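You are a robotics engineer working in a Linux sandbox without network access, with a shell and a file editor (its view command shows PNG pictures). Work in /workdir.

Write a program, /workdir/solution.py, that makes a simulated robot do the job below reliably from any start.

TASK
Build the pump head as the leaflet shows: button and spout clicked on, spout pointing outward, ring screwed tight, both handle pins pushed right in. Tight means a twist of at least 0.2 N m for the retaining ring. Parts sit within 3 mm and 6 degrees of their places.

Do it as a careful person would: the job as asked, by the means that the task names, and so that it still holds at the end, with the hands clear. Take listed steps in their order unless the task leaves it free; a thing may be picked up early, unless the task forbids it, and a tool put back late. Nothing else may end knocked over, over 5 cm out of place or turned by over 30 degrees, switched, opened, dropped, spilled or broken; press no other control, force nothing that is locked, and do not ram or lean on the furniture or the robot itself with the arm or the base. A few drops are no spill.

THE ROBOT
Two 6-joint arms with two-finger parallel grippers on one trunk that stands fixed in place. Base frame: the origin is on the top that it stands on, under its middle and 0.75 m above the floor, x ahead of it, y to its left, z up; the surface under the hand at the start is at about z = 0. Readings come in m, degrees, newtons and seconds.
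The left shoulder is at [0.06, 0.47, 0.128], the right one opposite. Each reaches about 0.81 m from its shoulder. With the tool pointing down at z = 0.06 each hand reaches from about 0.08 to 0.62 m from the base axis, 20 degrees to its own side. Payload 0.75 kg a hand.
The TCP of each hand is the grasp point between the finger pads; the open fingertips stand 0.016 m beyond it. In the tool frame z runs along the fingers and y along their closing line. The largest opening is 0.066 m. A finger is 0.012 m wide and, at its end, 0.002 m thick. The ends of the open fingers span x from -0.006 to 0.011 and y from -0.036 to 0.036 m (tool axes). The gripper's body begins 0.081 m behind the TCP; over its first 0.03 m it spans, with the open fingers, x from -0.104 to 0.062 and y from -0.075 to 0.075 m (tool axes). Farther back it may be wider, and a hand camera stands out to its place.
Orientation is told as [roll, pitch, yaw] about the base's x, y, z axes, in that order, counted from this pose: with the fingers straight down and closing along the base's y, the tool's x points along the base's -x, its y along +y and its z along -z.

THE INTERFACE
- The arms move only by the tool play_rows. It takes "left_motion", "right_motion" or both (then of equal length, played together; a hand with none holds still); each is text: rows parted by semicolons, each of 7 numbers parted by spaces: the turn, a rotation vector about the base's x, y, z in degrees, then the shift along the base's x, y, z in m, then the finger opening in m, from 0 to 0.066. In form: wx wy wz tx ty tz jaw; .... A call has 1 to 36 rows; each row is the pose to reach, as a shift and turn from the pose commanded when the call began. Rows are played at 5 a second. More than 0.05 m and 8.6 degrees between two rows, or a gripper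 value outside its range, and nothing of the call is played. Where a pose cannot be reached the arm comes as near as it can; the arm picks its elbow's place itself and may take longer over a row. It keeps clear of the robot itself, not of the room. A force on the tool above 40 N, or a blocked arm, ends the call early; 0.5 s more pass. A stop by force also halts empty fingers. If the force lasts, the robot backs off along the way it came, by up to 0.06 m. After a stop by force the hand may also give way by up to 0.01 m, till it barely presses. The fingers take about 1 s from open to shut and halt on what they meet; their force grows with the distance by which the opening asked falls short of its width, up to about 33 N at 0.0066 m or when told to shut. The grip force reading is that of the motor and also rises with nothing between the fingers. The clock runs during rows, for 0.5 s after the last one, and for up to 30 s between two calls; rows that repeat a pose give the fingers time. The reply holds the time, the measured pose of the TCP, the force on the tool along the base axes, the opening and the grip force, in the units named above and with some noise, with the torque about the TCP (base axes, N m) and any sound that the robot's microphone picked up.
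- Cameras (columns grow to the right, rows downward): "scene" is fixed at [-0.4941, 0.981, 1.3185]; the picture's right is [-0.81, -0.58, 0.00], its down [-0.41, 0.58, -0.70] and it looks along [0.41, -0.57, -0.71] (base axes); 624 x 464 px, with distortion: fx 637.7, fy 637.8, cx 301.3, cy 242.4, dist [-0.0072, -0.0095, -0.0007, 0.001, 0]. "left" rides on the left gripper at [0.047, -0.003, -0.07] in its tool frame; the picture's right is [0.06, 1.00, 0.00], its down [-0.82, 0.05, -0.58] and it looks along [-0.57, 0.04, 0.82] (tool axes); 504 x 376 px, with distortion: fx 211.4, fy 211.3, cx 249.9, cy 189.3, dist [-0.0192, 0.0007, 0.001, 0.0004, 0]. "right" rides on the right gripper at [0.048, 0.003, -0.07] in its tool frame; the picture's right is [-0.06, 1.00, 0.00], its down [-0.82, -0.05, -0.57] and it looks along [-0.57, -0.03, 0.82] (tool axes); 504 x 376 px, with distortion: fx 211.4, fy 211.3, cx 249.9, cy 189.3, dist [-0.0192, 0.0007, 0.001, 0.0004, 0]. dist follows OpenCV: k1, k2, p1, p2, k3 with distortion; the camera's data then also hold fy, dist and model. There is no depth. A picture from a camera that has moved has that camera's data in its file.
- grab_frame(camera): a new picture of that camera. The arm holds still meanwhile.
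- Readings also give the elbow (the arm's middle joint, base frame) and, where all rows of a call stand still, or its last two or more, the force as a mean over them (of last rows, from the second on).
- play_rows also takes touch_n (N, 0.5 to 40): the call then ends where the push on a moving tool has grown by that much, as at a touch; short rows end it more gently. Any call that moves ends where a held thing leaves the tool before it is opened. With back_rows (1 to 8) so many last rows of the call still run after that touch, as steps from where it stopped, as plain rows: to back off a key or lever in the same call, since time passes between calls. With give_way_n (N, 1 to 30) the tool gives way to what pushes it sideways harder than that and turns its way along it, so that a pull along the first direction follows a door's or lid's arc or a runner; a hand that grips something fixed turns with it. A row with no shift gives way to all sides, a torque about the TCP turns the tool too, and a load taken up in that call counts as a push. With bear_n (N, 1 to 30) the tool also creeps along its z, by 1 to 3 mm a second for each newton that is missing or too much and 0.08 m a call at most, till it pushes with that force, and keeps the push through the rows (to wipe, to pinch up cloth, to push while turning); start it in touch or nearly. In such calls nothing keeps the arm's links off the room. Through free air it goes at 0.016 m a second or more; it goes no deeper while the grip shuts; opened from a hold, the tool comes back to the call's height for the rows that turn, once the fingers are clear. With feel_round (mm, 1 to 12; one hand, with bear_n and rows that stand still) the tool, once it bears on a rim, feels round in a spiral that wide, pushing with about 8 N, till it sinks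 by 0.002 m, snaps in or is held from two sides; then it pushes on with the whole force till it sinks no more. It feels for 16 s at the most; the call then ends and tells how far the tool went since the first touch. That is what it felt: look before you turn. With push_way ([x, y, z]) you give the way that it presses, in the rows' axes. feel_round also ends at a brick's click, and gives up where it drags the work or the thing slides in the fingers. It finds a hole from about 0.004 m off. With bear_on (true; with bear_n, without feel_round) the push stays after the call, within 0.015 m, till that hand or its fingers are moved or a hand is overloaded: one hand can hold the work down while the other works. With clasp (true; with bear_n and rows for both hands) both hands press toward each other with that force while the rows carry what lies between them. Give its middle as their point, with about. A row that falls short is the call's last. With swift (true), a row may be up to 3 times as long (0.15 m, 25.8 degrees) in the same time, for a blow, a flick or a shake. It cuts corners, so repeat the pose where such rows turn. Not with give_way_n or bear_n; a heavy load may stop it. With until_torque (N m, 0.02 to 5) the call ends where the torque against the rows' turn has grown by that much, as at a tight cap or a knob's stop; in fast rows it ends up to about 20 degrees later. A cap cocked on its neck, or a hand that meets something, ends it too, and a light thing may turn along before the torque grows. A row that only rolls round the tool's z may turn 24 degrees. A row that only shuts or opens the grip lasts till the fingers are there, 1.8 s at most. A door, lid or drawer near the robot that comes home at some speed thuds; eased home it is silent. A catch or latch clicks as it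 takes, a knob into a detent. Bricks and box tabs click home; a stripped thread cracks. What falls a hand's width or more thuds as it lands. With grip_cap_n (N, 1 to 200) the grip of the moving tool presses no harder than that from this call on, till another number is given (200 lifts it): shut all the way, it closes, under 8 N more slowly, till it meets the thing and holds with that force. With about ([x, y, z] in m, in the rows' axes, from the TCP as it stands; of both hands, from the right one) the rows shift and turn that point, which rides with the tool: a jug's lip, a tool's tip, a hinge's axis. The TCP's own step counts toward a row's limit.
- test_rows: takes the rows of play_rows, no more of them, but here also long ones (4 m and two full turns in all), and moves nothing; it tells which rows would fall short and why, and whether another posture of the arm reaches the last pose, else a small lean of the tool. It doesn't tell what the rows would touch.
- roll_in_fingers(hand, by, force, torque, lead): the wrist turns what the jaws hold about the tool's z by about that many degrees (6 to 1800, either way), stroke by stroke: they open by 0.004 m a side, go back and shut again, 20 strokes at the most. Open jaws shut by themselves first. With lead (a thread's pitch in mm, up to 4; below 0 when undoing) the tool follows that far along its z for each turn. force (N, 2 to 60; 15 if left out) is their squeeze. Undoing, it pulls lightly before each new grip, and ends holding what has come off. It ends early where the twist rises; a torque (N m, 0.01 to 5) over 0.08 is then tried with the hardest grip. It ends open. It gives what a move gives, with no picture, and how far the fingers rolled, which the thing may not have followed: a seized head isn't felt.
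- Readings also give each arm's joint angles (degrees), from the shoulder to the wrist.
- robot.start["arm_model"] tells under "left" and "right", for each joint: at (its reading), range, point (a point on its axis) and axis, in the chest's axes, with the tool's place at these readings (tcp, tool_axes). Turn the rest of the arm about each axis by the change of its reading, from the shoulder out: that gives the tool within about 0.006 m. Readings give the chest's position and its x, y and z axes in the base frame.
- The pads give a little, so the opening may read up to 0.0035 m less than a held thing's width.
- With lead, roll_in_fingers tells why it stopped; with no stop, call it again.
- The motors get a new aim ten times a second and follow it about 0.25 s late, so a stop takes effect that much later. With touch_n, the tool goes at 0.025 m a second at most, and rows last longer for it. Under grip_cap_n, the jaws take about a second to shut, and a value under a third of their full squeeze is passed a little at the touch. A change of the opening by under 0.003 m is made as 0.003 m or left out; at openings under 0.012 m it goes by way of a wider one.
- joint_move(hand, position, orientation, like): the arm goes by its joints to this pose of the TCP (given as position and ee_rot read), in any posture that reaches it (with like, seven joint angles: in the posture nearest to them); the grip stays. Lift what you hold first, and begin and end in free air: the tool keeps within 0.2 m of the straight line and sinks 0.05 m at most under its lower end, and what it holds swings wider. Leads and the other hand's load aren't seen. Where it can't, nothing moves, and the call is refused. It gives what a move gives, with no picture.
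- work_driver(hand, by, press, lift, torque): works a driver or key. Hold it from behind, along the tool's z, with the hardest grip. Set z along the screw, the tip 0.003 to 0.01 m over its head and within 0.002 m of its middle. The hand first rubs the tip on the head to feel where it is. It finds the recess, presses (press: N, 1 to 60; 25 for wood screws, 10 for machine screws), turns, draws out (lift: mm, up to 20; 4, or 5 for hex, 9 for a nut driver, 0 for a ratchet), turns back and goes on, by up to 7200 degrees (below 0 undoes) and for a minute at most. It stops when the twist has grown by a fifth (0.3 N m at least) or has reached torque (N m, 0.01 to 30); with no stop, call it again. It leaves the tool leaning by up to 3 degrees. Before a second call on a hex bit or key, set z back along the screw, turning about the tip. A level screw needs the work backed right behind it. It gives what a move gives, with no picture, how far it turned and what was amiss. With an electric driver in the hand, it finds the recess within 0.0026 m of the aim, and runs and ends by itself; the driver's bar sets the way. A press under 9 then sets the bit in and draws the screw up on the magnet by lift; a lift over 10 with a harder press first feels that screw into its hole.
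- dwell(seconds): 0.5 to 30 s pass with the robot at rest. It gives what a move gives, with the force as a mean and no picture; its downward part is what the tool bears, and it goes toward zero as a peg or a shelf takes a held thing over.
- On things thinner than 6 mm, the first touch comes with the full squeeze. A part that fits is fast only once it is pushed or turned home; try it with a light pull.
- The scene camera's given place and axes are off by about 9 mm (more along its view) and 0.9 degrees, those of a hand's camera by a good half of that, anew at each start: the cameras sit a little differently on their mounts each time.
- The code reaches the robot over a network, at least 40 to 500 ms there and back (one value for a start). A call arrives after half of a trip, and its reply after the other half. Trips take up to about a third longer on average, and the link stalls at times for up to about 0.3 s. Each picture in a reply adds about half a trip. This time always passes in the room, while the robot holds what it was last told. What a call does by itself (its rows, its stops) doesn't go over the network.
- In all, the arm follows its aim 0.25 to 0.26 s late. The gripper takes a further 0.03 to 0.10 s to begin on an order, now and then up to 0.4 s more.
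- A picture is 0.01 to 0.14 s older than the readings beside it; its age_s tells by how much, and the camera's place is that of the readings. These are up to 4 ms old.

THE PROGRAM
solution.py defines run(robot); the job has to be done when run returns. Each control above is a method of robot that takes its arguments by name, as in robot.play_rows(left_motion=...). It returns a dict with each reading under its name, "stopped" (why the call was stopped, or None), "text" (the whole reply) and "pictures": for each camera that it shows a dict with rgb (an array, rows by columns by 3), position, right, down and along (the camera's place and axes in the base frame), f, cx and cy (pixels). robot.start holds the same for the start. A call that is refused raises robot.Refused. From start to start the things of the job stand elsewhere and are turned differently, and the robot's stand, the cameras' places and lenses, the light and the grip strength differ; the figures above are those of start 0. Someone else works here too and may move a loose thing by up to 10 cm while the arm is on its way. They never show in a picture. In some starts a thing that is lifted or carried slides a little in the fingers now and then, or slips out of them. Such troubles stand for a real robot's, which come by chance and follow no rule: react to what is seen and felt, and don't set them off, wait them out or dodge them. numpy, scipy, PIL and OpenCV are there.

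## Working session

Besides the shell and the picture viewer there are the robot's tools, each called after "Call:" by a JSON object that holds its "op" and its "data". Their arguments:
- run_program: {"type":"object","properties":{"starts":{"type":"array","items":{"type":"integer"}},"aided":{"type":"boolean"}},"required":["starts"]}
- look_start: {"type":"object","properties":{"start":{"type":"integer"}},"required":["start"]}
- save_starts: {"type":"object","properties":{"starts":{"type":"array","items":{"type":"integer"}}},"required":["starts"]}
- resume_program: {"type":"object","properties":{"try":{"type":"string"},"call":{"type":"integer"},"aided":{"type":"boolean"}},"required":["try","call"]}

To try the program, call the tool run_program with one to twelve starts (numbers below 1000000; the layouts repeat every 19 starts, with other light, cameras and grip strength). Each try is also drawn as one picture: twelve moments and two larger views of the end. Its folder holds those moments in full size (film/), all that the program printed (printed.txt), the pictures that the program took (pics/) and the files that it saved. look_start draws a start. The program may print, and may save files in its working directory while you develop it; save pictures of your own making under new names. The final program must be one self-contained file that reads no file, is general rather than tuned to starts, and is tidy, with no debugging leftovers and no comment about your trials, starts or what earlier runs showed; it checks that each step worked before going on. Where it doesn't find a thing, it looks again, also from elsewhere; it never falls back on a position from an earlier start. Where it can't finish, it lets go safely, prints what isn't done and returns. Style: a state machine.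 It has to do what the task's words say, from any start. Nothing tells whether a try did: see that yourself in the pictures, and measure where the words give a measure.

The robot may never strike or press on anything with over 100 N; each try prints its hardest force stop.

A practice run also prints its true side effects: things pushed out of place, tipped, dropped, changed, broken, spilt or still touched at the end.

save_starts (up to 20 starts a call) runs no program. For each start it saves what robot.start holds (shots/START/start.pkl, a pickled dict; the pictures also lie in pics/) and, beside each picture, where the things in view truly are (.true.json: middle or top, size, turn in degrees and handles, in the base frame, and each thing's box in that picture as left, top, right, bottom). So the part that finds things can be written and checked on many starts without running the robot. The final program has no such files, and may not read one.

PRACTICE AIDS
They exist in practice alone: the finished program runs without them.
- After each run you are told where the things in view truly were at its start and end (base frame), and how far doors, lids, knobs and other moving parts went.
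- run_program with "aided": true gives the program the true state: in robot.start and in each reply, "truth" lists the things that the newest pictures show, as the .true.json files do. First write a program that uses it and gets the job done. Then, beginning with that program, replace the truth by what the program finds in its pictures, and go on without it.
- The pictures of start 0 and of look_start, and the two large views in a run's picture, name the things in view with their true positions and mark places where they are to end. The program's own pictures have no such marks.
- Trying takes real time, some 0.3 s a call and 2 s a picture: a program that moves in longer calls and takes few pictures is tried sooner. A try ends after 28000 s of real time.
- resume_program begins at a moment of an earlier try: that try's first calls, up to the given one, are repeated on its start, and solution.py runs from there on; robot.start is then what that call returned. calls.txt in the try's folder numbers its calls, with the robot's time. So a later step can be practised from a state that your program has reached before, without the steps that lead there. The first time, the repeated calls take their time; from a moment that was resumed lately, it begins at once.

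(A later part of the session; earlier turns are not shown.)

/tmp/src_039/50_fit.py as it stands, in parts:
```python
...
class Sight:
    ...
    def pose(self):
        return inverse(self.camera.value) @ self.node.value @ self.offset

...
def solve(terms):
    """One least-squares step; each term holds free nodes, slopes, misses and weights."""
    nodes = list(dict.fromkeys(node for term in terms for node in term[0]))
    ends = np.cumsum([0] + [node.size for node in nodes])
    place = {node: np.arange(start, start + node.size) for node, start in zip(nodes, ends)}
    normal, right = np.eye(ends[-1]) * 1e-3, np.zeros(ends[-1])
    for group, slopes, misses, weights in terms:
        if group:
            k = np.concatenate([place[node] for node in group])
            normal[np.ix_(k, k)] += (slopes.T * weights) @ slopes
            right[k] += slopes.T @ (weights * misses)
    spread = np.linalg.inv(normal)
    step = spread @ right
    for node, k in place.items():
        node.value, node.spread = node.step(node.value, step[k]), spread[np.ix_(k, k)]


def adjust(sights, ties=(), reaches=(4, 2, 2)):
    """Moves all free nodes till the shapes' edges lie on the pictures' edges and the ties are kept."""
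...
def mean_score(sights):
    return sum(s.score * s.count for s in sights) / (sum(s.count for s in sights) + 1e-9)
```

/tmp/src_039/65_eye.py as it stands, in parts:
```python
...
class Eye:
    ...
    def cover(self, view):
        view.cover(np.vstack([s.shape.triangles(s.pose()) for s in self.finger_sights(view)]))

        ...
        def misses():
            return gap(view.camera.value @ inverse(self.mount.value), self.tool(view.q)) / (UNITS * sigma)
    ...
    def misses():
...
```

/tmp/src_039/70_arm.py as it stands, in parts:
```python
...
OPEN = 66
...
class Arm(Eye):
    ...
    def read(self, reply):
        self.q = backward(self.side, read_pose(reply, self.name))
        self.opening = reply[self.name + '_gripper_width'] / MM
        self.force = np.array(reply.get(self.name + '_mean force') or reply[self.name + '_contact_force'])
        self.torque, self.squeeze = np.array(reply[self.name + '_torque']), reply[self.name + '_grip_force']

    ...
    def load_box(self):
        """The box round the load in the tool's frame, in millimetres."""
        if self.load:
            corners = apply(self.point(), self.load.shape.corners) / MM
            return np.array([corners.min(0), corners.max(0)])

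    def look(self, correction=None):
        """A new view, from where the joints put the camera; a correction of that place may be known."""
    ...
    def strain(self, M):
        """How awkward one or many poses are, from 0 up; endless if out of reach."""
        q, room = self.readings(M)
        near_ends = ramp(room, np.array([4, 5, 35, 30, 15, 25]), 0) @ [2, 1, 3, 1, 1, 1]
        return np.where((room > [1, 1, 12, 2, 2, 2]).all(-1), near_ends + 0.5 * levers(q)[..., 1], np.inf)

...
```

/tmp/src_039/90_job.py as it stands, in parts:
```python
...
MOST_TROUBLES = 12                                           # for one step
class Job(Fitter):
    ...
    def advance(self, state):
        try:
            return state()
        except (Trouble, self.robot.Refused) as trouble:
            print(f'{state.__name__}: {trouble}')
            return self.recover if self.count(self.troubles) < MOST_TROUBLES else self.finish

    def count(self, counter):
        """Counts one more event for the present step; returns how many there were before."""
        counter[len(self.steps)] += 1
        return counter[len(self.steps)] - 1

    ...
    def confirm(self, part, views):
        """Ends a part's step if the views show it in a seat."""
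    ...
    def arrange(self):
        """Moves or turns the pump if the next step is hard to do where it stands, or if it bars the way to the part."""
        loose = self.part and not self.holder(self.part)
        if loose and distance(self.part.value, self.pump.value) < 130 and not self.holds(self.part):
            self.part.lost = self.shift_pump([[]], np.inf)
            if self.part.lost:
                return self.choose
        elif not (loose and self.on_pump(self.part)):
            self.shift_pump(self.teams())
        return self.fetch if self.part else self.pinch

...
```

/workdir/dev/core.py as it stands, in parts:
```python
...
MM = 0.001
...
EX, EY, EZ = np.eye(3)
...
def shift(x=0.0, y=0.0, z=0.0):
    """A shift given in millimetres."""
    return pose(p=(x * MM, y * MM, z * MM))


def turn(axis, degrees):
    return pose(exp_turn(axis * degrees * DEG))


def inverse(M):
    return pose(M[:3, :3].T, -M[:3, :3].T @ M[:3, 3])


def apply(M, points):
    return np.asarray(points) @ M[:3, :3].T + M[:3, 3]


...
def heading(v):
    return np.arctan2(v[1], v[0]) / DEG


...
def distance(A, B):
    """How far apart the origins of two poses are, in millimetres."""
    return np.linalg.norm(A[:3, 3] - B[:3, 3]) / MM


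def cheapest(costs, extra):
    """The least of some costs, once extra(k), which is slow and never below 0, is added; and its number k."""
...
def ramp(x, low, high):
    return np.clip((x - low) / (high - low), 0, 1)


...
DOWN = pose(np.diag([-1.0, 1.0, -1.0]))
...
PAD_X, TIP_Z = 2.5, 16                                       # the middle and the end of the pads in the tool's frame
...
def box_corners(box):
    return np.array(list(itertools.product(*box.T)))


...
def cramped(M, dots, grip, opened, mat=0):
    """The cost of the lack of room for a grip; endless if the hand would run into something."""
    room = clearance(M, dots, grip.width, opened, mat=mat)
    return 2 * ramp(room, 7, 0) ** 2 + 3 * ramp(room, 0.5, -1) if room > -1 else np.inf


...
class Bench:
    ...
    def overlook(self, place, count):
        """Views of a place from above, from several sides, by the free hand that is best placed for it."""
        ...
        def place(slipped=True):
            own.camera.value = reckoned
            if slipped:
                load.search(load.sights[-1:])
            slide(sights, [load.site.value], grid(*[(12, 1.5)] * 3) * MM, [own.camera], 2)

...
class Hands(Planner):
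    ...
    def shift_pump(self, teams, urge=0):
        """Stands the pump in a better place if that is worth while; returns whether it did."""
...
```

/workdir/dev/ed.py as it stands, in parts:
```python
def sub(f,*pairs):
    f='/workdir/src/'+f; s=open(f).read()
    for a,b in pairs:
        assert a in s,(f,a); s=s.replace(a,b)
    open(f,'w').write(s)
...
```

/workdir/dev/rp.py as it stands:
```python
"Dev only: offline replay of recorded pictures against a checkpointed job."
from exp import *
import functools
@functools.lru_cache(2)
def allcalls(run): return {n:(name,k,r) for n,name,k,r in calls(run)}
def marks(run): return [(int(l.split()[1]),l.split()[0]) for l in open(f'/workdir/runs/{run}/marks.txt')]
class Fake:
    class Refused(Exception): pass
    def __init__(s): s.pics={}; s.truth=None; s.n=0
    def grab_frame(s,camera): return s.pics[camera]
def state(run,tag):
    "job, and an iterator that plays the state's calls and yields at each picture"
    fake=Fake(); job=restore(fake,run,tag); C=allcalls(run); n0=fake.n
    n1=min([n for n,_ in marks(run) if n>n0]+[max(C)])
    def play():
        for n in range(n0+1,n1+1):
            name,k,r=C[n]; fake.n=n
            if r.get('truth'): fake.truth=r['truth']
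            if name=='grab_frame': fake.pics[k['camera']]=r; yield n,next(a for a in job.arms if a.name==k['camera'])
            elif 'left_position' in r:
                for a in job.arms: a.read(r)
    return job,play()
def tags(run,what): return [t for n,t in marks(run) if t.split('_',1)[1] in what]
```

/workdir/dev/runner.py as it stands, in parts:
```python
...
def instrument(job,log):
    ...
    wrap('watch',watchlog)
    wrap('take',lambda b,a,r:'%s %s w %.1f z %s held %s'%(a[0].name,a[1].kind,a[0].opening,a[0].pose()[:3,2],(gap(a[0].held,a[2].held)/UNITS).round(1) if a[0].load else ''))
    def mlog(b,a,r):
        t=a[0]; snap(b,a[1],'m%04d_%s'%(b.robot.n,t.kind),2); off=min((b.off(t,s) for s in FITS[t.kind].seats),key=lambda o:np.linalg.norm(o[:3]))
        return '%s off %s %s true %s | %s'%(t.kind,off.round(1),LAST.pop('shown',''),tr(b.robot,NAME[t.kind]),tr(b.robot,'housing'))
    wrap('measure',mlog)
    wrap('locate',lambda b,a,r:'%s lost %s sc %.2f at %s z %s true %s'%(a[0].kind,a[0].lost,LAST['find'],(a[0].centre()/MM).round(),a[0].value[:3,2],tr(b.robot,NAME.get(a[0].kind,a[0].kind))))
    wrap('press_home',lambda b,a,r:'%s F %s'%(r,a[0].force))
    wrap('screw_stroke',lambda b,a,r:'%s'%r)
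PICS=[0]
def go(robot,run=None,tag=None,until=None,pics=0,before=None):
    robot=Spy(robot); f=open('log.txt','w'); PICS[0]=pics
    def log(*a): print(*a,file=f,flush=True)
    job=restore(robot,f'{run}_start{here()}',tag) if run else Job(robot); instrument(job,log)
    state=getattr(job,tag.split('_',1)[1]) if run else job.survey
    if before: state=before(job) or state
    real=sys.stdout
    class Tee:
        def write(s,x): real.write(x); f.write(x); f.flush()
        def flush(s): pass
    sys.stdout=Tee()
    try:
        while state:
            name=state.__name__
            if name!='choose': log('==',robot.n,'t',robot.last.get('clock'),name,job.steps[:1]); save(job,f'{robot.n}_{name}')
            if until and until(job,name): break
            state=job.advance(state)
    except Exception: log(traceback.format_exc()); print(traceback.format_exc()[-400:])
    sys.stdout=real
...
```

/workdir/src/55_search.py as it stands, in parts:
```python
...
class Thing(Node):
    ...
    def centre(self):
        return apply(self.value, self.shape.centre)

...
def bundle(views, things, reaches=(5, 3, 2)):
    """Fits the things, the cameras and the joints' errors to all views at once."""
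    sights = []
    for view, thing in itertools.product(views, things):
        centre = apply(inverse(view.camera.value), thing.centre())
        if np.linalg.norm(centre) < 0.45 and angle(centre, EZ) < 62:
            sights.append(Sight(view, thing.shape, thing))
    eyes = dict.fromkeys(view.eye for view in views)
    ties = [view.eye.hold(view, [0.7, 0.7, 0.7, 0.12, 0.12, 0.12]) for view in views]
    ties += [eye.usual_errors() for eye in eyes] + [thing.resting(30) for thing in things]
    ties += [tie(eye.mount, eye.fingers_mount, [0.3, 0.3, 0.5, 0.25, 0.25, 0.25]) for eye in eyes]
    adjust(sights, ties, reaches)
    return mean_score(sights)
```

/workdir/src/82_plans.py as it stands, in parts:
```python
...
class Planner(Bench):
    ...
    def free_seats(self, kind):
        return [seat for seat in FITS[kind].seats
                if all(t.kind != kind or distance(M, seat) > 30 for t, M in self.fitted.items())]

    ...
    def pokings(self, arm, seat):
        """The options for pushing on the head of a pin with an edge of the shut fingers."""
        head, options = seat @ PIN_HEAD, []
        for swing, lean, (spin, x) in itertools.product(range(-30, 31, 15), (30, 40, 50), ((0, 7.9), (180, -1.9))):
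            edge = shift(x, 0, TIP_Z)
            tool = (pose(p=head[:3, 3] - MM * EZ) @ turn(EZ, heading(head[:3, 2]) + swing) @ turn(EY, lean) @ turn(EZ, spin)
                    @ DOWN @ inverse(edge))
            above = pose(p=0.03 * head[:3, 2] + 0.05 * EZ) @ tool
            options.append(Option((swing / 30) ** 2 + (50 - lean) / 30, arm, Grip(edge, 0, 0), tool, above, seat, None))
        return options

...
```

```bash
cd /workdir; cat build.py; python3 dev/lint.py | cut -c1-170; grep -n "\.force\|\.spread" src/*.py dev/runner.py | cut -c1-160; cat src/20_mesh.py src/60_kinematics.py src/65_eye.py
```

```text
import glob,sys
def text(upto='99'): return '\n\n\n'.join(open(f).read().strip('\n') for f in sorted(glob.glob('/workdir/src/*.py')) if f.split('/')[-1][:2]<=upto)+'\n'
if __name__=='__main__':
    open('/workdir/dev/core.py','w').write(text())
    if 'final' in sys.argv: open('/workdir/solution.py','w').write(text())
self attrs never set: set()
set but never read: {'force', 'spread'}
long lines: [1096, 1162, 1720, 1818, 1920, 1923, 2048, 2143, 2369] 2445
src/50_fit.py:12:        self.value, self.free, self.spread = value.copy(), free, np.zeros((self.size, self.size))
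src/50_fit.py:128:        node.value, node.spread = node.step(node.value, step[k]), spread[np.ix_(k, k)]
src/70_arm.py:35:        self.force = np.array(reply.get(self.name + '_mean force') or reply[self.name + '_contact_force'])
dev/runner.py:40:    wrap('press_home',lambda b,a,r:'%s F %s'%(r,a[0].force))
# --------------------------------------------------------------------------------------------- meshes

def skin(loops):
    """A closed mesh (corners, triangles) over a stack of loops."""
    loops = np.asarray(loops, float)
    m, n = loops.shape[:2]
    i, j = np.meshgrid(np.arange(m - 1), np.arange(n), indexing='ij')
    a, b, k = (i * n + j).ravel(), (i * n + (j + 1) % n).ravel(), np.arange(1, n - 1)
    faces = [np.c_[a, b, b + n], np.c_[a, b + n, a + n], np.c_[0 * k, k + 1, k], np.c_[0 * k, k, k + 1] + (m - 1) * n]
    return loops.reshape(-1, 3), np.vstack(faces)


def circle(radius, n):
    a = np.arange(n) * 2 * np.pi / n
    return np.c_[np.cos(a), np.sin(a), 0 * a] * radius * (1 + (np.pi / n) ** 2 / 3)


def lathe(profile, n=24, at=(0, 0, 0), about=np.eye(4)):
    """A solid of revolution; the profile lists (radius, height) from the bottom round the outside."""
    corners, faces = skin([circle(r, n) + [0, 0, z] for r, z in profile])
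    return corners @ about[:3, :3].T + at, faces


def hoop(profile, n=32):
    corners, faces = lathe(profile + profile[:1], n)
    return corners[:-n], faces[:-2 * (n - 2)] % (len(corners) - n)


def box(x0, x1, y0, y1, z0, z1):
    (x0, x1), (y0, y1) = sorted((x0, x1)), sorted((y0, y1))
    return skin([[(x0, y0, z), (x1, y0, z), (x1, y1, z), (x0, y1, z)] for z in (z0, z1)])


def sweep(path, section, side):
    """A section carried along a path, with its second axis kept along side."""
    path = np.asarray(path, float)
    d = unit(np.diff(path, axis=0))
    along = unit(np.vstack([d[:1], d[:-1] + d[1:], d[-1:]]))
    across = np.cross(side, along) / np.sum(along * np.vstack([d, d[-1:]]), 1)[:, None]
    return skin([p + np.outer(section[:, 0], a) + np.outer(section[:, 1], side) for p, a in zip(path, across)])


def arc(centre, radius, start, end, n):
    a = np.linspace(start, end, n) * DEG
    return np.c_[np.cos(a), np.sin(a)] * radius + centre


class Shape:
    """Painted meshes with their convex edges and with points strewn over their surface."""

    def __init__(self, **painted):
        self.painted = painted
        pieces = [(PAINTS.index(paint), V, F) for paint, meshes in painted.items() for V, F in meshes]
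        starts = np.cumsum([0] + [len(V) for _, V, _ in pieces])
        self.corners = np.vstack([V for _, V, _ in pieces]) * MM
        self.faces = np.vstack([F + start for (_, _, F), start in zip(pieces, starts)])
        self.paint = np.concatenate([np.full(len(F), paint) for paint, _, F in pieces])
        a, b, c = self.corners[self.faces].transpose(1, 0, 2)
        cross = np.cross(b - a, c - a)
        self.normals = unit(cross)
        self.centre = (self.corners.min(0) + self.corners.max(0)) / 2
        self.radius = np.linalg.norm(self.corners - self.centre, axis=1).max()

        edges = np.stack([self.faces, np.roll(self.faces, -1, 1)], 2).reshape(-1, 2)
        order = np.lexsort((edges[:, 0] < edges[:, 1], edges.max(1), edges.min(1)))
        edges, sides = edges[order][1::2], (order // 3).reshape(-1, 2)[:, ::-1]
        n1, n2 = self.normals[sides[:, 0]], self.normals[sides[:, 1]]
        cos = np.sum(n1 * n2, 1)
        convex = np.sum(np.cross(n1, n2) * (self.corners[edges[:, 1]] - self.corners[edges[:, 0]]), 1) > 0
        keep = convex & (cos < 0.9999)
        self.edges, self.sides, self.sharp = edges[keep], sides[keep], cos[keep] < 0.75
        self.glossy = self.paint[self.sides[:, 0]] == PAINTS.index('gloss')
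        self.topside = np.maximum(n1, n2)[keep, 2] > 0.5

        area = np.cumsum(np.linalg.norm(cross, axis=1))
        n = max(300, int(area[-1] / 2 / (3.5 * MM) ** 2))
        self.dot_face = np.searchsorted(area, (np.arange(n) + 0.5) * area[-1] / n)
        self.few = np.linspace(0, n - 1, 140).astype(int)
        u, v = (np.arange(n)[:, None] * [0.7548777, 0.5698403] % 1).T
        weights = np.c_[1 - np.sqrt(u), np.sqrt(u) * (1 - v), np.sqrt(u) * v]
        self.dots = np.einsum('ij,ijk->ik', weights, self.corners[self.faces[self.dot_face]])

    def joined(self, others):
        """This shape with others, each at its pose."""
        painted = {paint: list(meshes) for paint, meshes in self.painted.items()}
        for shape, M in others:
            for paint, meshes in shape.painted.items():
                painted.setdefault(paint, []).extend((apply(M, V * MM) / MM, F) for V, F in meshes)
        return Shape(**painted)

    def triangles(self, M):
        return apply(M, self.corners)[self.faces]

    def on_edges(self, edge, t):
        """Points at the fractions t of the given edges, and the edges' directions."""
        a, b = self.corners[self.edges[edge, 0]], self.corners[self.edges[edge, 1]]
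        return a + t[:, None] * (b - a), unit(b - a)
# ----------------------------------------------------------------------------------------- kinematics

SIDES = {'left': 1, 'right': -1}
SHOULDER = np.array([0.06, 0.47, 0.128])
UPPER_ARM, UPPER_BEND, FOREARM, HAND = 0.3059, 11.23 * DEG, 0.3, 0.1997
LOWEST = np.array([-60, -60, 20, -100, 12, -168]) * DEG
HIGHEST = np.array([75.3, 66, 160, 100, 122, 168]) * DEG     # the first joint is held up by the robot's body
DOWN = pose(np.diag([-1.0, 1.0, -1.0]))


def about_y(a):
    c, s = np.cos(a), np.sin(a)
    return np.array([[c, 0, s], [0, 1, 0], [-s, 0, c]])


def about_z(a):
    c, s = np.cos(a), np.sin(a)
    return np.array([[c, -s, 0], [s, c, 0], [0, 0, 1]])


def forward(side, q):
    """The tool's pose at the joint angles q."""
    swing = about_z(-side * q[0])
    fore = swing @ about_y(q[1] + q[2])
    R = fore @ about_z(-side * q[3]) @ about_y(q[4]) @ about_z(-side * q[5])
    elbow = SHOULDER * [1, side, 1] + UPPER_ARM * swing @ about_y(q[1] + UPPER_BEND)[:, 2]
    return pose(R, elbow + FOREARM * fore[:, 2] + HAND * R[:, 2])


def backward(side, M):
    """The joint angles for one or many tool poses, the elbow up and the wrist bent down; NaN if out of reach."""
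    x, y, z = (M[..., :3, 3] - HAND * M[..., :3, 2] - SHOULDER * [1, side, 1]).T
    cos = (x * x + y * y + z * z - UPPER_ARM ** 2 - FOREARM ** 2) / (2 * UPPER_ARM * FOREARM)
    swing, bend = np.arctan2(y, x), np.arccos(np.where(abs(cos) < 1, cos, np.nan))
    lift = np.arctan2(np.hypot(x, y), z) - np.arctan2(FOREARM * np.sin(bend), UPPER_ARM + FOREARM * cos)
    s, c, S, C = np.sin(swing), np.cos(swing), np.sin(lift + bend), np.cos(lift + bend)
    W = np.einsum('ij...,...jk->ik...', [[c * C, s * C, -S], [-s, c, 0 * s], [c * S, s * S, C]], M[..., :3, :3])
    return np.array([-side * swing, lift - UPPER_BEND, bend + UPPER_BEND, -side * np.arctan2(W[1, 2], W[0, 2]),
                     np.arccos(np.clip(W[2, 2], -1, 1)), -side * np.arctan2(W[2, 1], -W[2, 0])]).T


def levers(q):
    """How hard gravity loads the shoulder, the elbow, the forearm's roll and the wrist; 1 is about the most."""
    q = q.T
    upper, fore = np.sin(q[1] + UPPER_BEND), q[1] + q[2]
    hand = np.sin(fore) * np.cos(q[4]) + np.cos(fore) * np.sin(q[4]) * np.cos(q[3])
    elbow = 0.8 * np.sin(fore) + 0.2 * hand
    roll = -np.sin(fore) * np.sin(q[4]) * np.sin(q[3])
    wrist = np.sin(fore) * np.cos(q[4]) * np.cos(q[3]) + np.cos(fore) * np.sin(q[4])
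    return np.array([0 * roll, 0.6 * upper + 0.45 * elbow, elbow, roll, wrist, 0 * roll]).T


def polar(side, swing, reach, height, twist=0, lean=0):
    """A tool pose told from the shoulder: swung toward the middle, leaning outward, twisted about itself."""
    outward = pose(p=SHOULDER * [1, side, 0]) @ turn(EZ, -side * swing) @ shift(reach, 0, height)
    return outward @ turn(EY, -lean) @ turn(EZ, side * twist) @ DOWN


def jacobian(side, q, point=np.eye(4)):
    """How a pose that rides with the tool moves with each joint."""
    M = forward(side, q) @ point
    return np.array([gap(forward(side, q + step) @ point, M) / 1e-6 for step in np.eye(6) * 1e-6]).T
# ---------------------------------------------------------------------------------------- calibration

def read_pose(reading, name):
    R = Rotation.from_euler('xyz', reading[name + '_ee_rot'], degrees=True).as_matrix()
    return pose(R @ DOWN[:3, :3], reading[name + '_position'])


class Eye:
    """A hand camera with what is known of its mount and of how far its arm's joints are off their readings."""

    def __init__(self, name, start):
        self.name, self.side = name, SIDES[name]
        self.given_mount = inverse(read_pose(start, name)) @ camera_pose(start['pictures'][name])
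        self.mount, self.fingers_mount = Node(self.given_mount), self.given_mount
        self.errors = Numbers(np.zeros(10))

    def true_joints(self, q):
        return q + self.errors.value[:6] + np.r_[0, self.errors.value[6:], 0] * levers(q)

    def tool(self, q):
        """Where the tool truly is at the joint readings q."""
        return forward(self.side, self.true_joints(q))

    def view(self, picture, q, opening):
        view = View(picture)
        view.eye, view.q, view.opening, view.camera = self, q, opening, Node(self.camera(q))
        self.cover(view)
        return view

    def camera(self, q):
        return self.tool(q) @ self.mount.value

    def cover(self, view):
        view.cover(np.vstack([s.shape.triangles(s.pose()) for s in self.finger_sights(view)]))

    def finger_sights(self, view):
        def slim_part(points, contour):
            x, y, z = points.T / MM
            return contour & ((z > -32) | (z > -50) & (x < -10) & (abs(y) < 9))
        return [Sight(view, shape, WORLD, shift(y=side * view.opening / 2), camera=self.mount, choose=slim_part)
                for side, shape in FINGERS.items()]

    def find_mount(self, views):
        """Finds how the camera sits on the hand from the fingers' outlines."""
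        sights = [sight for view in views for sight in self.finger_sights(view)]
        for view in views:
            view.cover(np.zeros((0, 3, 3)))
        shifts, support = grid((13, 1), (13, 1), (13, 1.5)) * MM, 0
        for sight in sights:
            M, directions = sight.pose(), sight.trace([], spacing=6)
            k = sight.trust > 0
            support += sight.view.support(apply(M, sight.points[k]), directions[k] @ M[:3, :3].T, shifts, 2).mean(1)
        self.mount.value = self.mount.value @ pose(p=-shifts[support.argmax()])
        adjust(sights, [tie(self.mount, self.given_mount, [5, 5, 5, 0.35, 0.35, 0.35])], (5, 3, 2))
        self.fingers_mount = self.mount.value
        for view in views:
            self.cover(view)
        return mean_score(sights)

    def hold(self, view, sigma):
        """The tie that keeps a view's camera near where the arm's joints put it."""
        def misses():
            return gap(view.camera.value @ inverse(self.mount.value), self.tool(view.q)) / (UNITS * sigma)
        return Tie([view.camera, self.errors, self.mount], misses)

    def usual_errors(self):
        return Tie([self.errors], lambda: self.errors.value / DEG / [1, 1, 1, 2.5, 1.8, 2.5, 0.4, 0.4, 0.3, 0.3])


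def landmarks(views, reach, half=9):
    """Spots that look alike in the plans of two views: the views' numbers, the rays, how alike, whether bare mat."""
    size, found = half + reach, []
    plans = [view.plan(hues(view.tones()) * np.float32([0.4, 1.5, 1]), 0) for view in views]
    seen = [view.plan(view.free * (view.steepness() > 0.5), 0) for view in views]
    whole = [cv2.erode(mask, np.ones((2 * half - 3,) * 2, np.uint8)) for mask in seen]
    for i, plan in enumerate(plans):
        corner = sum(cv2.cornerMinEigenVal(channel, 11) for channel in cv2.split(plan)) * whole[i]
        peaks = (corner == cv2.dilate(corner, np.ones((13, 13)))) & (corner > 0)
        for r, c in np.argwhere(peaks[size:-size, size:-size]) + size:
            patch = plan[r - half:r + half + 1, c - half:c + half + 1]
            for j in (j for j in range(i + 1, len(views)) if seen[j][r, c]):
                around = plans[j][r - size:r + size + 1, c - size:c + size + 1]
                _, alike, _, (dc, dr) = cv2.minMaxLoc(cv2.matchTemplate(around, patch, cv2.TM_CCOEFF_NORMED))
                r2, c2 = r + dr - reach, c + dc - reach
                if alike > 0.7 and 0 < min(dr, dc) and max(dr, dc) < 2 * reach and whole[j][r2, c2]:
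                    ends = (i, PLAN[r, c]), (j, PLAN[r2, c2])
                    rays = [apply(inverse(views[k].camera.value), [*at, 0]) for k, at in ends]
                    found.append(((i, j), rays, alike, patch[..., 1].min() > 1.5 * MAT))
    return [np.array(column) for column in zip(*found)]


def line_up(views):
    """Finds the joints' errors: they have to bring each landmark to one place in all views."""
    eyes = list(dict.fromkeys(view.eye for view in views))

    def misses():
        cameras = np.array([view.eye.camera(view.q) for view in views])[which] / MM
        slope = np.einsum('nkij,nkj->nki', cameras[..., :3, :3], rays)
        slope = slope[..., :2] / slope[..., 2:]
        places = cameras[..., :2, 3] + slope * (np.where(bare, 0, 11)[:, None, None] - cameras[..., 2, 3:])
        apart, parallax = places[:, 0] - places[:, 1], np.where(bare, 0, 4)[:, None] * (slope[:, 0] - slope[:, 1])
        rise = -np.sum(apart * parallax, 1) / (np.sum(parallax ** 2, 1) + 1)
        return np.c_[apart + rise[:, None] * parallax, rise]

    for reach, widths in ((28, (50, 35, 25, 18, 12, 9, 6)), (9, (8, 5, 3, 3))):
        which, rays, alike, bare = landmarks(views, reach)
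        for width in widths:
            weights = np.sqrt(ramp(alike, 0.6, 0.9)) / (1 + np.sum(misses() ** 2, 1) / width ** 2) / min(width, 6)
            ties = [Tie([eye.errors for eye in eyes], lambda: (misses() * weights[:, None]).ravel())]
            solve([(t.nodes, t.slopes(), t.misses(), 1) for t in ties + [eye.usual_errors() for eye in eyes]])
        for view in views:
            view.camera.value = view.eye.camera(view.q)
    return np.sum(np.linalg.norm(misses(), axis=1) < 3), len(which)
```

```bash
cd /workdir; cat src/40_views.py
```

```text
# ------------------------------------------------------------------------------------------- pictures

MAT = 0.65                                                   # the mat is greener than this
CELL = 2 * MM
PLAN = np.stack(np.meshgrid(np.arange(-0.14, 0.72, CELL), np.arange(-0.7, 0.7, CELL), indexing='ij'), -1)


def ramp(x, low, high):
    return np.clip((x - low) / (high - low), 0, 1)


def camera_pose(picture):
    u, _, v = np.linalg.svd(np.array([picture['right'], picture['down'], picture['along']]).T)
    return pose(u @ v, picture['position'])


class View:
    """One picture of a hand camera, freed of its distortion, with its edges and what covers it."""

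    def __init__(self, picture):
        self.size = np.array(picture['rgb'].shape[1::-1])
        self.focal = np.array([picture['f'], picture.get('fy', picture['f'])])
        self.middle = np.array([picture['cx'], picture['cy']])
        self.lens = np.vstack([np.c_[np.diag(self.focal), self.middle], EZ])
        maps = cv2.initUndistortRectifyMap(self.lens, np.array(picture.get('dist', np.zeros(5)), float), None,
                                           self.lens, self.size.tolist(), cv2.CV_32FC1)
        self.rgb = cv2.remap(picture['rgb'], *maps, cv2.INTER_CUBIC, borderMode=cv2.BORDER_REPLICATE)
        self.cover(np.zeros((0, 3, 3)))

    def cover(self, triangles):
        """Notes the camera-frame triangles of the hand, and masks them in the picture."""
        self.covers, self.free = triangles, self.beside(triangles)
        View.edge_field.cache_clear()

    def beside(self, triangles):
        """1 where the picture is clear of some camera-frame triangles and of its own border, else 0."""
        mask = np.ones(self.rgb.shape[:2], np.uint8)
        for corners in self.project(triangles[triangles[..., 2].min(1) > 0.004]).clip(-4000, 4000).round():
            cv2.fillConvexPoly(mask, corners.astype(np.int32), 0)
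        return cv2.erode(mask, np.ones((7, 7), np.uint8), borderValue=0, borderType=cv2.BORDER_CONSTANT)

    def project(self, points):
        return points[..., :2] / np.maximum(points[..., 2:], 1e-4) * self.focal + self.middle

    def inside(self, uv):
        return ((uv > 3) & (uv < self.size - 4)).all(-1)

    def steepness(self):
        """For each pixel, the steepness of its ray: 1 straight down, 0 for a level or rising ray."""
        x, y = (np.float32((np.arange(n) - c) / f) for n, c, f in zip(self.size, self.middle, self.focal))
        a, b, c = np.float32(-self.camera.value[2, :3])
        return np.maximum(a * x + b * y[:, None] + c, 0) / np.sqrt(x ** 2 + y[:, None] ** 2 + 1)

    def tones(self):
        """The smoothed picture on a square-root scale, which evens out light and shade."""
        return np.sqrt(cv2.GaussianBlur(self.rgb.astype(np.float32), (0, 0), 0.7) + 4)

    @functools.lru_cache(5)
    def slopes(self):
        """The colour gradients along the columns and the rows, and their usual size on plain ground."""
        tones = self.tones()
        gx, gy = (cv2.Sobel(tones, -1, dx, 1 - dx, scale=0.125) for dx in (1, 0))
        return gx, gy, float(np.median(np.linalg.norm(gx[::4, ::4], axis=2)))

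    @functools.lru_cache(8)
    def edge_field(self, blur):
        """Edge direction (as a doubled angle) times edge strength, spread over blur pixels."""
        gx, gy, noise = self.slopes()
        xx, yy, xy = (np.einsum('ijk,ijk->ij', a, b) for a, b in ((gx, gx), (gy, gy), (gx, gy)))
        field = np.dstack([xx - yy, 2 * xy]) / (xx + yy + (0.12 + 3 * noise) ** 2)[..., None]
        return cv2.GaussianBlur(field, (0, 0), blur) * (1 + 0.5 * blur) * self.free[..., None]

    @functools.lru_cache(20)
    def paints(self):
        """How well each pixel suits each paint, from 0 to 255. Bare steel is told by its many edges."""
        hue = hues(self.tones())
        mat = (hue[..., 1] > MAT) & (self.free > 0)
        level = np.percentile(hue[..., 0][mat] if mat.any() else hue[..., 0], 30)
        light, green, warm = cv2.split(hue * np.float32([1, 8, 8] / level))
        hot = ramp(warm, 1.6, 2.6)
        plain = ramp(green, 1, 0.5) * (1 - hot)
        busy = cv2.GaussianBlur(np.linalg.norm(self.edge_field(0.5), axis=2), (0, 0), 2)
        suits = dict(black=plain * ramp(light, 1, 0.7), gloss=plain * ramp(light, 1.2, 0.8),
                     slate=plain * ramp(abs(light - 0.95), 0.55, 0.3),
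                     grey=plain * ramp(light, 0.7, 0.95), white=plain * ramp(light, 0.85, 1.15),
                     steel=ramp(busy, 0.1, 0.5) * ramp(green, 1.5, 0.9) * (1 - hot), red=hot * ramp(green, -1.3, -1.9),
                     orange=hot * ramp(abs(green + 0.95), 1.1, 0.6), yellow=hot * ramp(green, -0.3, 0.2),
                     green=1 - plain - hot)
        return (np.dstack([suits[paint] for paint in PAINTS]) * 255).astype(np.uint8)

    def solid(self, points):
        """For camera-frame points, from -1 where the picture shows the mat to 1 where it does not."""
        return 1 - sample(self.paints()[..., PAINTS.index('green')], self.project(points)) / 127.5

    def plan(self, image, height):
        """An image of this view, laid on the level plane at a height."""
        cell = np.array([[0, CELL, PLAN[0, 0, 0]], [CELL, 0, PLAN[0, 0, 1]], [0, 0, height], [0, 0, 1]])
        return cv2.warpPerspective(image, self.lens @ inverse(self.camera.value)[:3] @ cell, PLAN.shape[1::-1],
                                   flags=cv2.INTER_LINEAR | cv2.WARP_INVERSE_MAP)

    def edge_peaks(self, uv, normal, reach):
        """Offsets and strengths of the edges that cross the normals within reach pixels of uv."""
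        gx, gy, noise = self.slopes()
        steps = np.arange(-reach - 1, reach + 1.01, 0.5)
        at = uv[:, None] + steps[:, None] * normal[:, None]
        gx, gy, nx, ny = sample(gx, at), sample(gy, at), normal[:, 0, None, None], normal[:, 1, None, None]
        across = cv2.GaussianBlur(np.linalg.norm(gx * nx + gy * ny, axis=2), (3, 1), 0)
        along = np.linalg.norm(gx * ny - gy * nx, axis=2)
        a, b, c = across[:, :-2], across[:, 1:-1], across[:, 2:]
        offset = steps[1:-1] + 0.25 * (a - c) / np.minimum(a - 2 * b + c, -1e-6)
        strength = np.maximum(b - 0.7 * along[:, 1:-1] - 1.5 * noise, 0) * ((b >= a) & (b > c))
        return np.where(strength > 0, offset, 0), strength / (strength + 0.15 + 2 * noise)

    def normals(self, points, directions):
        """Where camera-frame edge points lie in the picture, and the edges' normals there."""
        uv = self.project(points)
        d = unit(self.project(points + 1e-4 * directions) - uv)
        return uv, np.stack([d[..., 1], -d[..., 0]], -1)

    def shows(self, points, triangles):
        """Which camera-frame points are in the picture and behind neither the hands nor the triangles."""
        seen = (points[:, 2] > 0.015) & self.inside(self.project(points))
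        seen[seen] = ~hidden(points[seen], np.vstack([self.covers] + triangles))
        return seen

    def outline(self, shape, M, others=(), spacing=2.5):
        """The visible edge points of a shape at camera-frame pose M: edge, place on it, whether on a contour."""
        corners = apply(M, shape.corners)
        front = np.sum(shape.normals * (inverse(M)[:3, 3] - shape.corners[shape.faces[:, 0]]), 1)[shape.sides] > 0
        contour = front[:, 0] != front[:, 1]
        edge = np.flatnonzero((contour | front[:, 0] & shape.sharp) & (corners[shape.edges, 2].max(1) > 0.02))
        a, b = corners[shape.edges[edge, 0]], corners[shape.edges[edge, 1]]
        length = np.minimum(np.linalg.norm(self.project(a) - self.project(b), axis=1), 500) / spacing
        ends = np.r_[0, np.cumsum(length)]
        at = np.arange(0.5, ends[-1], max(1, ends[-1] / 1800))
        k = np.searchsorted(ends, at) - 1
        t = (at - ends[k]) / length[k]
        seen = self.shows(a[k] + t[:, None] * (b - a)[k], [corners[shape.faces], *others])
        return edge[k[seen]], t[seen], contour[edge[k[seen]]]

    def support(self, points, directions, shifts, blur):
        """The edge evidence under camera-frame edge points for each camera-frame shift."""
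        _, normal = self.normals(points, directions)
        field = sample(self.edge_field(blur), self.project(points + shifts[:, None]))
        nx, ny = normal.T
        return field[..., 0] * (nx * nx - ny * ny) + field[..., 1] * 2 * nx * ny


def hidden(points, triangles, slack=1.2 * MM):
    """Which points lie behind some triangles, as seen from the origin."""
    a, b, c = triangles.transpose(1, 0, 2)
    normal = np.cross(b - a, c - a)
    depth = np.sum(normal * a, 1)
    a, b, c, normal, depth = (x[depth < 0].astype(np.float32) for x in (a, b, c, normal, depth))
    near = (points - slack * unit(points)).astype(np.float32)
    behind = near @ normal.T < depth
    for p, q in ((a, b), (b, c), (c, a)):
        behind &= near @ np.cross(p, q).T <= 0
    return behind.any(1)


def hues(tones):
    """Lightness, greenness and warmth (red against blue) of square-root tones."""
    return tones @ np.float32([[1 / 3, -0.65, 1], [1 / 3, 1, 0], [1 / 3, -0.35, -1]])


def sample(image, uv):
    return cv2.remap(image, uv.astype(np.float32), None, cv2.INTER_LINEAR)
```

```bash
cd /workdir; cat dev/ed.py; awk 'length>120 {print FILENAME":"FNR": "$0}' src/*.py; grep -n "find_mount\|line_up(\|bundle(" src/*.py dev/runner.py dev/rp.py dev/exp.py; grep -n "\.force\|\.spread" dev/*.py | grep -v "^dev/core" | cut -c1-120
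```

```text
def sub(f,*pairs):
    f='/workdir/src/'+f; s=open(f).read()
    for a,b in pairs:
        assert a in s,(f,a); s=s.replace(a,b)
    open(f,'w').write(s)
def cut(f,a,b,new):
    "replaces from a up to (not including) b"
    f='/workdir/src/'+f; s=open(f).read(); i=s.index(a); j=s.index(b,i) if b else len(s); open(f,'w').write(s[:i]+new+s[j:])
src/70_arm.py:27:         self.taken = self.held = None                        # the grip's site in the tool's frame, when last sure and now
src/70_arm.py:93:         lowest = apply(M, np.vstack([TIP_Z * EZ, *([box_corners(self.load_box())] if self.load else [])]) * MM)[:, 2].min()
src/82_plans.py:27: Route = collections.namedtuple('Route', 'cost arm grip tool first meeting')        # first: the other hand's grip, if any
src/82_plans.py:125:             tool = (pose(p=head[:3, 3] - MM * EZ) @ turn(EZ, heading(head[:3, 2]) + swing) @ turn(EY, lean) @ turn(EZ, spin)
src/82_plans.py:227:         costs = np.sum((steps / 0.12) ** 2, 1) + 10 * ramp(free, 0.05, 0) + arm.strain(np.array([pose(DOWN[:3, :3], p) for p in spots]))
src/82_plans.py:230:         _, k = cheapest(np.repeat(costs, 12) + arm.strain(tools), lambda k: cramped(tools[k], dots, arm.grip, OPEN, -100))
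src/88_fitting.py:23:         """Posts the other hand to watch the load go to its seat; on its way it looks whether the pump is still there."""
src/88_fitting.py:118:         goal = min((self.pump.value @ seat for seat in self.free_seats(part.kind)), key=lambda M: distance(M, part.value))
src/90_job.py:150:         self.confirm(self.part, [arm.look(), arm.other.look(self.lookout)] if arm else self.overlook(self.pump.centre(), 2))
src/55_search.py:255:def bundle(views, things, reaches=(5, 3, 2)):
src/65_eye.py:43:    def find_mount(self, views):
src/65_eye.py:92:def line_up(views):
src/80_bench.py:135:            arm.find_mount([view for view in views if view.eye is arm])
src/80_bench.py:136:        line_up(views)
src/80_bench.py:142:            bundle(views, self.standing(), reaches)
dev/dims.py:49:    H=np.linalg.inv(D.spread)
dev/e1.py:14:                if s==2: print('   ',n,'z %.1f'%(arm.pose()[2,3]/MM),arm.opening,r[arm.name+'_grip_force'],
dev/h4.py:33:print(', '.join(f'{k}={p[k]:.1f}±{s:.1f}' for k,s in zip(names,np.sqrt(np.diag(D.spread)))))
dev/k1.py:9:        print(n,c.round(1),'true-reck',(np.array(t[0])/MM-c).round(1),t[1],t[2],'H',(np.array(H[0][0][:2])/M
dev/runner.py:40:    wrap('press_home',lambda b,a,r:'%s F %s'%(r,a[0].force))
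```

```bash
cd /workdir/dev; export OMP_NUM_THREADS=1 OPENBLAS_NUM_THREADS=1 PYTHONPATH=.:$PYTHONPATH; python3 - <<'E'
from ed import *
sub('50_fit.py',("self.value, self.free, self.spread = value.copy(), free, np.zeros((self.size, self.size))","self.value, self.free = value.copy(), free"),
("""    spread = np.linalg.inv(normal)
    step = spread @ right
    for node, k in place.items():
        node.value, node.spread = node.step(node.value, step[k]), spread[np.ix_(k, k)]
""","""    step = np.linalg.solve(normal, right)
    for node, k in place.items():
        node.value = node.step(node.value, step[k])
"""))
sub('70_arm.py',("        self.force = np.array(reply.get(self.name + '_mean force') or reply[self.name + '_contact_force'])\n",""),
("# the grip's site in the tool's frame, when last sure and now","# the grip's site in the tool's frame: last sure, and now"),
("""        lowest = apply(M, np.vstack([TIP_Z * EZ, *([box_corners(self.load_box())] if self.load else [])]) * MM)[:, 2].min()
""","""        ends = np.vstack([TIP_Z * EZ, *([box_corners(self.load_box())] if self.load else [])])
        lowest = apply(M, ends * MM)[:, 2].min()
"""))
sub('82_plans.py',("""Route = collections.namedtuple('Route', 'cost arm grip tool first meeting')        # first: the other hand's grip, if any
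Option = collections.namedtuple('Option', 'cost arm grip tool above seat route')   # poses in the housing's frame
""","""# A way for a part into a hand; if the other hand passes it on, that hand's grip and the pose at which they meet.
Route = collections.namedtuple('Route', 'cost arm grip tool first meeting')
# A way to work on the pump, with poses in the housing's frame.
Option = collections.namedtuple('Option', 'cost arm grip tool above seat route')
"""),
("""            edge = shift(x, 0, TIP_Z)
            tool = (pose(p=head[:3, 3] - MM * EZ) @ turn(EZ, heading(head[:3, 2]) + swing) @ turn(EY, lean) @ turn(EZ, spin)
                    @ DOWN @ inverse(edge))
""","""            edge, slant = shift(x, 0, TIP_Z), turn(EZ, heading(head[:3, 2]) + swing) @ turn(EY, lean) @ turn(EZ, spin)
            tool = pose(p=head[:3, 3] - MM * EZ) @ slant @ DOWN @ inverse(edge)
"""),
("""        costs = np.sum((steps / 0.12) ** 2, 1) + 10 * ramp(free, 0.05, 0) + arm.strain(np.array([pose(DOWN[:3, :3], p) for p in spots]))
""","""        costs = np.sum((steps / 0.12) ** 2, 1) + 10 * ramp(free, 0.05, 0)
        costs += arm.strain(np.array([pose(p=spot) @ DOWN for spot in spots]))
"""),
("""        _, k = cheapest(np.repeat(costs, 12) + arm.strain(tools), lambda k: cramped(tools[k], dots, arm.grip, OPEN, -100))
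""","""        _, k = cheapest(np.repeat(costs, 12) + arm.strain(tools),
                        lambda k: cramped(tools[k], dots, arm.grip, OPEN, -100))
"""))
sub('88_fitting.py',("""Posts the other hand to watch the load go to its seat; on its way it looks whether the pump is still there.""","""Posts the other hand to watch the load go to its seat; on its way it checks the pump's place."""),
("""        goal = min((self.pump.value @ seat for seat in self.free_seats(part.kind)), key=lambda M: distance(M, part.value))
""","""        goal = min(self.pump.value @ self.free_seats(part.kind), key=lambda M: distance(M, part.value))
"""))
sub('90_job.py',("""        self.confirm(self.part, [arm.look(), arm.other.look(self.lookout)] if arm else self.overlook(self.pump.centre(), 2))
""","""        views = [arm.look(), arm.other.look(self.lookout)] if arm else self.overlook(self.pump.centre(), 2)
        self.confirm(self.part, views)
"""))
sub('55_search.py',("""    adjust(sights, ties, reaches)
    return mean_score(sights)""","    adjust(sights, ties, reaches)"),("def bundle(views, things, reaches=(5, 3, 2)):","def bundle(views, things, reaches):"))
sub('65_eye.py',("""            self.cover(view)
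        return mean_score(sights)
""","            self.cover(view)\n"),("""
    return np.sum(np.linalg.norm(misses(), axis=1) < 3), len(which)""",""))
s=open('runner.py').read().replace("""lambda b,a,r:'%s F %s'%(r,a[0].force))""","""lambda b,a,r:'%s'%r)""")
open('runner.py','w').write(s)
E
cd ..; python3 build.py; python3 dev/lint.py; awk 'length>120 {print FILENAME":"FNR}' src/*.py; python3 -c "
import numpy as np
print((np.eye(4)@[np.eye(4),np.eye(4)]).shape)"; cat dev/sl.py
```

```text
self attrs never set: set()
set but never read: set()
long lines: [] 2445
(2, 4, 4)
"short log: states with call numbers, watch depths, measures, troubles"
import sys,re
for run in sys.argv[1:]:
    out=[]
    for l in open(f'/workdir/runs/{run}/log.txt'):
        s=l.strip()
        if l.startswith('=='):
            p=l.split(); out.append('\n%s %s%s:'%(p[1],p[4],p[5].strip("[]'").join(' _')[:-1] if len(p)>5 else '') if p[4] in('insert','pinch','recover','search','relay') else '')
        elif s.startswith('watch') and '!!' not in s: out.append('%.0f'%float(re.search(r'\[([^]]*)\]',s).group(1).split()[2]))
        elif s.startswith('measure') and '!!' not in s: out.append('m(%s)'%' '.join(re.search(r'\[([^]]*)\]',s).group(1).split()[:3]))
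        elif not l.startswith('   '): out.append('['+s+']')
    print(run,re.sub(' +',' ',' '.join(out)))
```

```bash
cd /workdir/dev; export OMP_NUM_THREADS=1 OPENBLAS_NUM_THREADS=1 PYTHONPATH=.:$PYTHONPATH; python3 - <<'E'
from ed import *
sub('90_job.py',("""        except (Trouble, self.robot.Refused) as trouble:
            print(f'{state.__name__}: {trouble}')""","""        except Exception as trouble:                         # also a refused call or a reckoning that fails
            print(f'{state.__name__}: {trouble}')"""),
("""            except (Trouble, self.robot.Refused) as trouble:
                print(f'finish""","""            except Exception as trouble:
                print(f'finish"""),
("""            self.part.lost = self.shift_pump([[]], np.inf)
""","""            self.part.lost = self.count(self.troubles) < MOST_TROUBLES and self.shift_pump([[]], np.inf)
"""))
s=open('runner.py').read()
s=s.replace("            state=job.advance(state)\n","            state=job.advance(traced(state,log))\n")
s=s.replace("PICS=[0]\n","""PICS=[0]
def traced(state,log):
    def f():
        try: return state()
        except Trouble: raise
        except Exception: log('CRASH',traceback.format_exc()); print('CRASH'); raise
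    f.__name__=state.__name__; return f
""")
open('runner.py','w').write(s)
E
cd ..; python3 build.py; python3 dev/lint.py; cp -r src /tmp/src_040; cat solution.py | tail -5
```

```text
self attrs never set: set()
set but never read: set()
long lines: [] 2445
def run(robot):
    s=int(here()); kinds=['valve','spring','bellows','button','ring','spout','handle','pin']
    first=[0,1,1,2,2,3,3,3,4,5][s%10]
    plan={k:((30,60) if k in('valve','spring') else (5,50)) for k in kinds[first:]}
    dropping(plan,s); go(robot)
```

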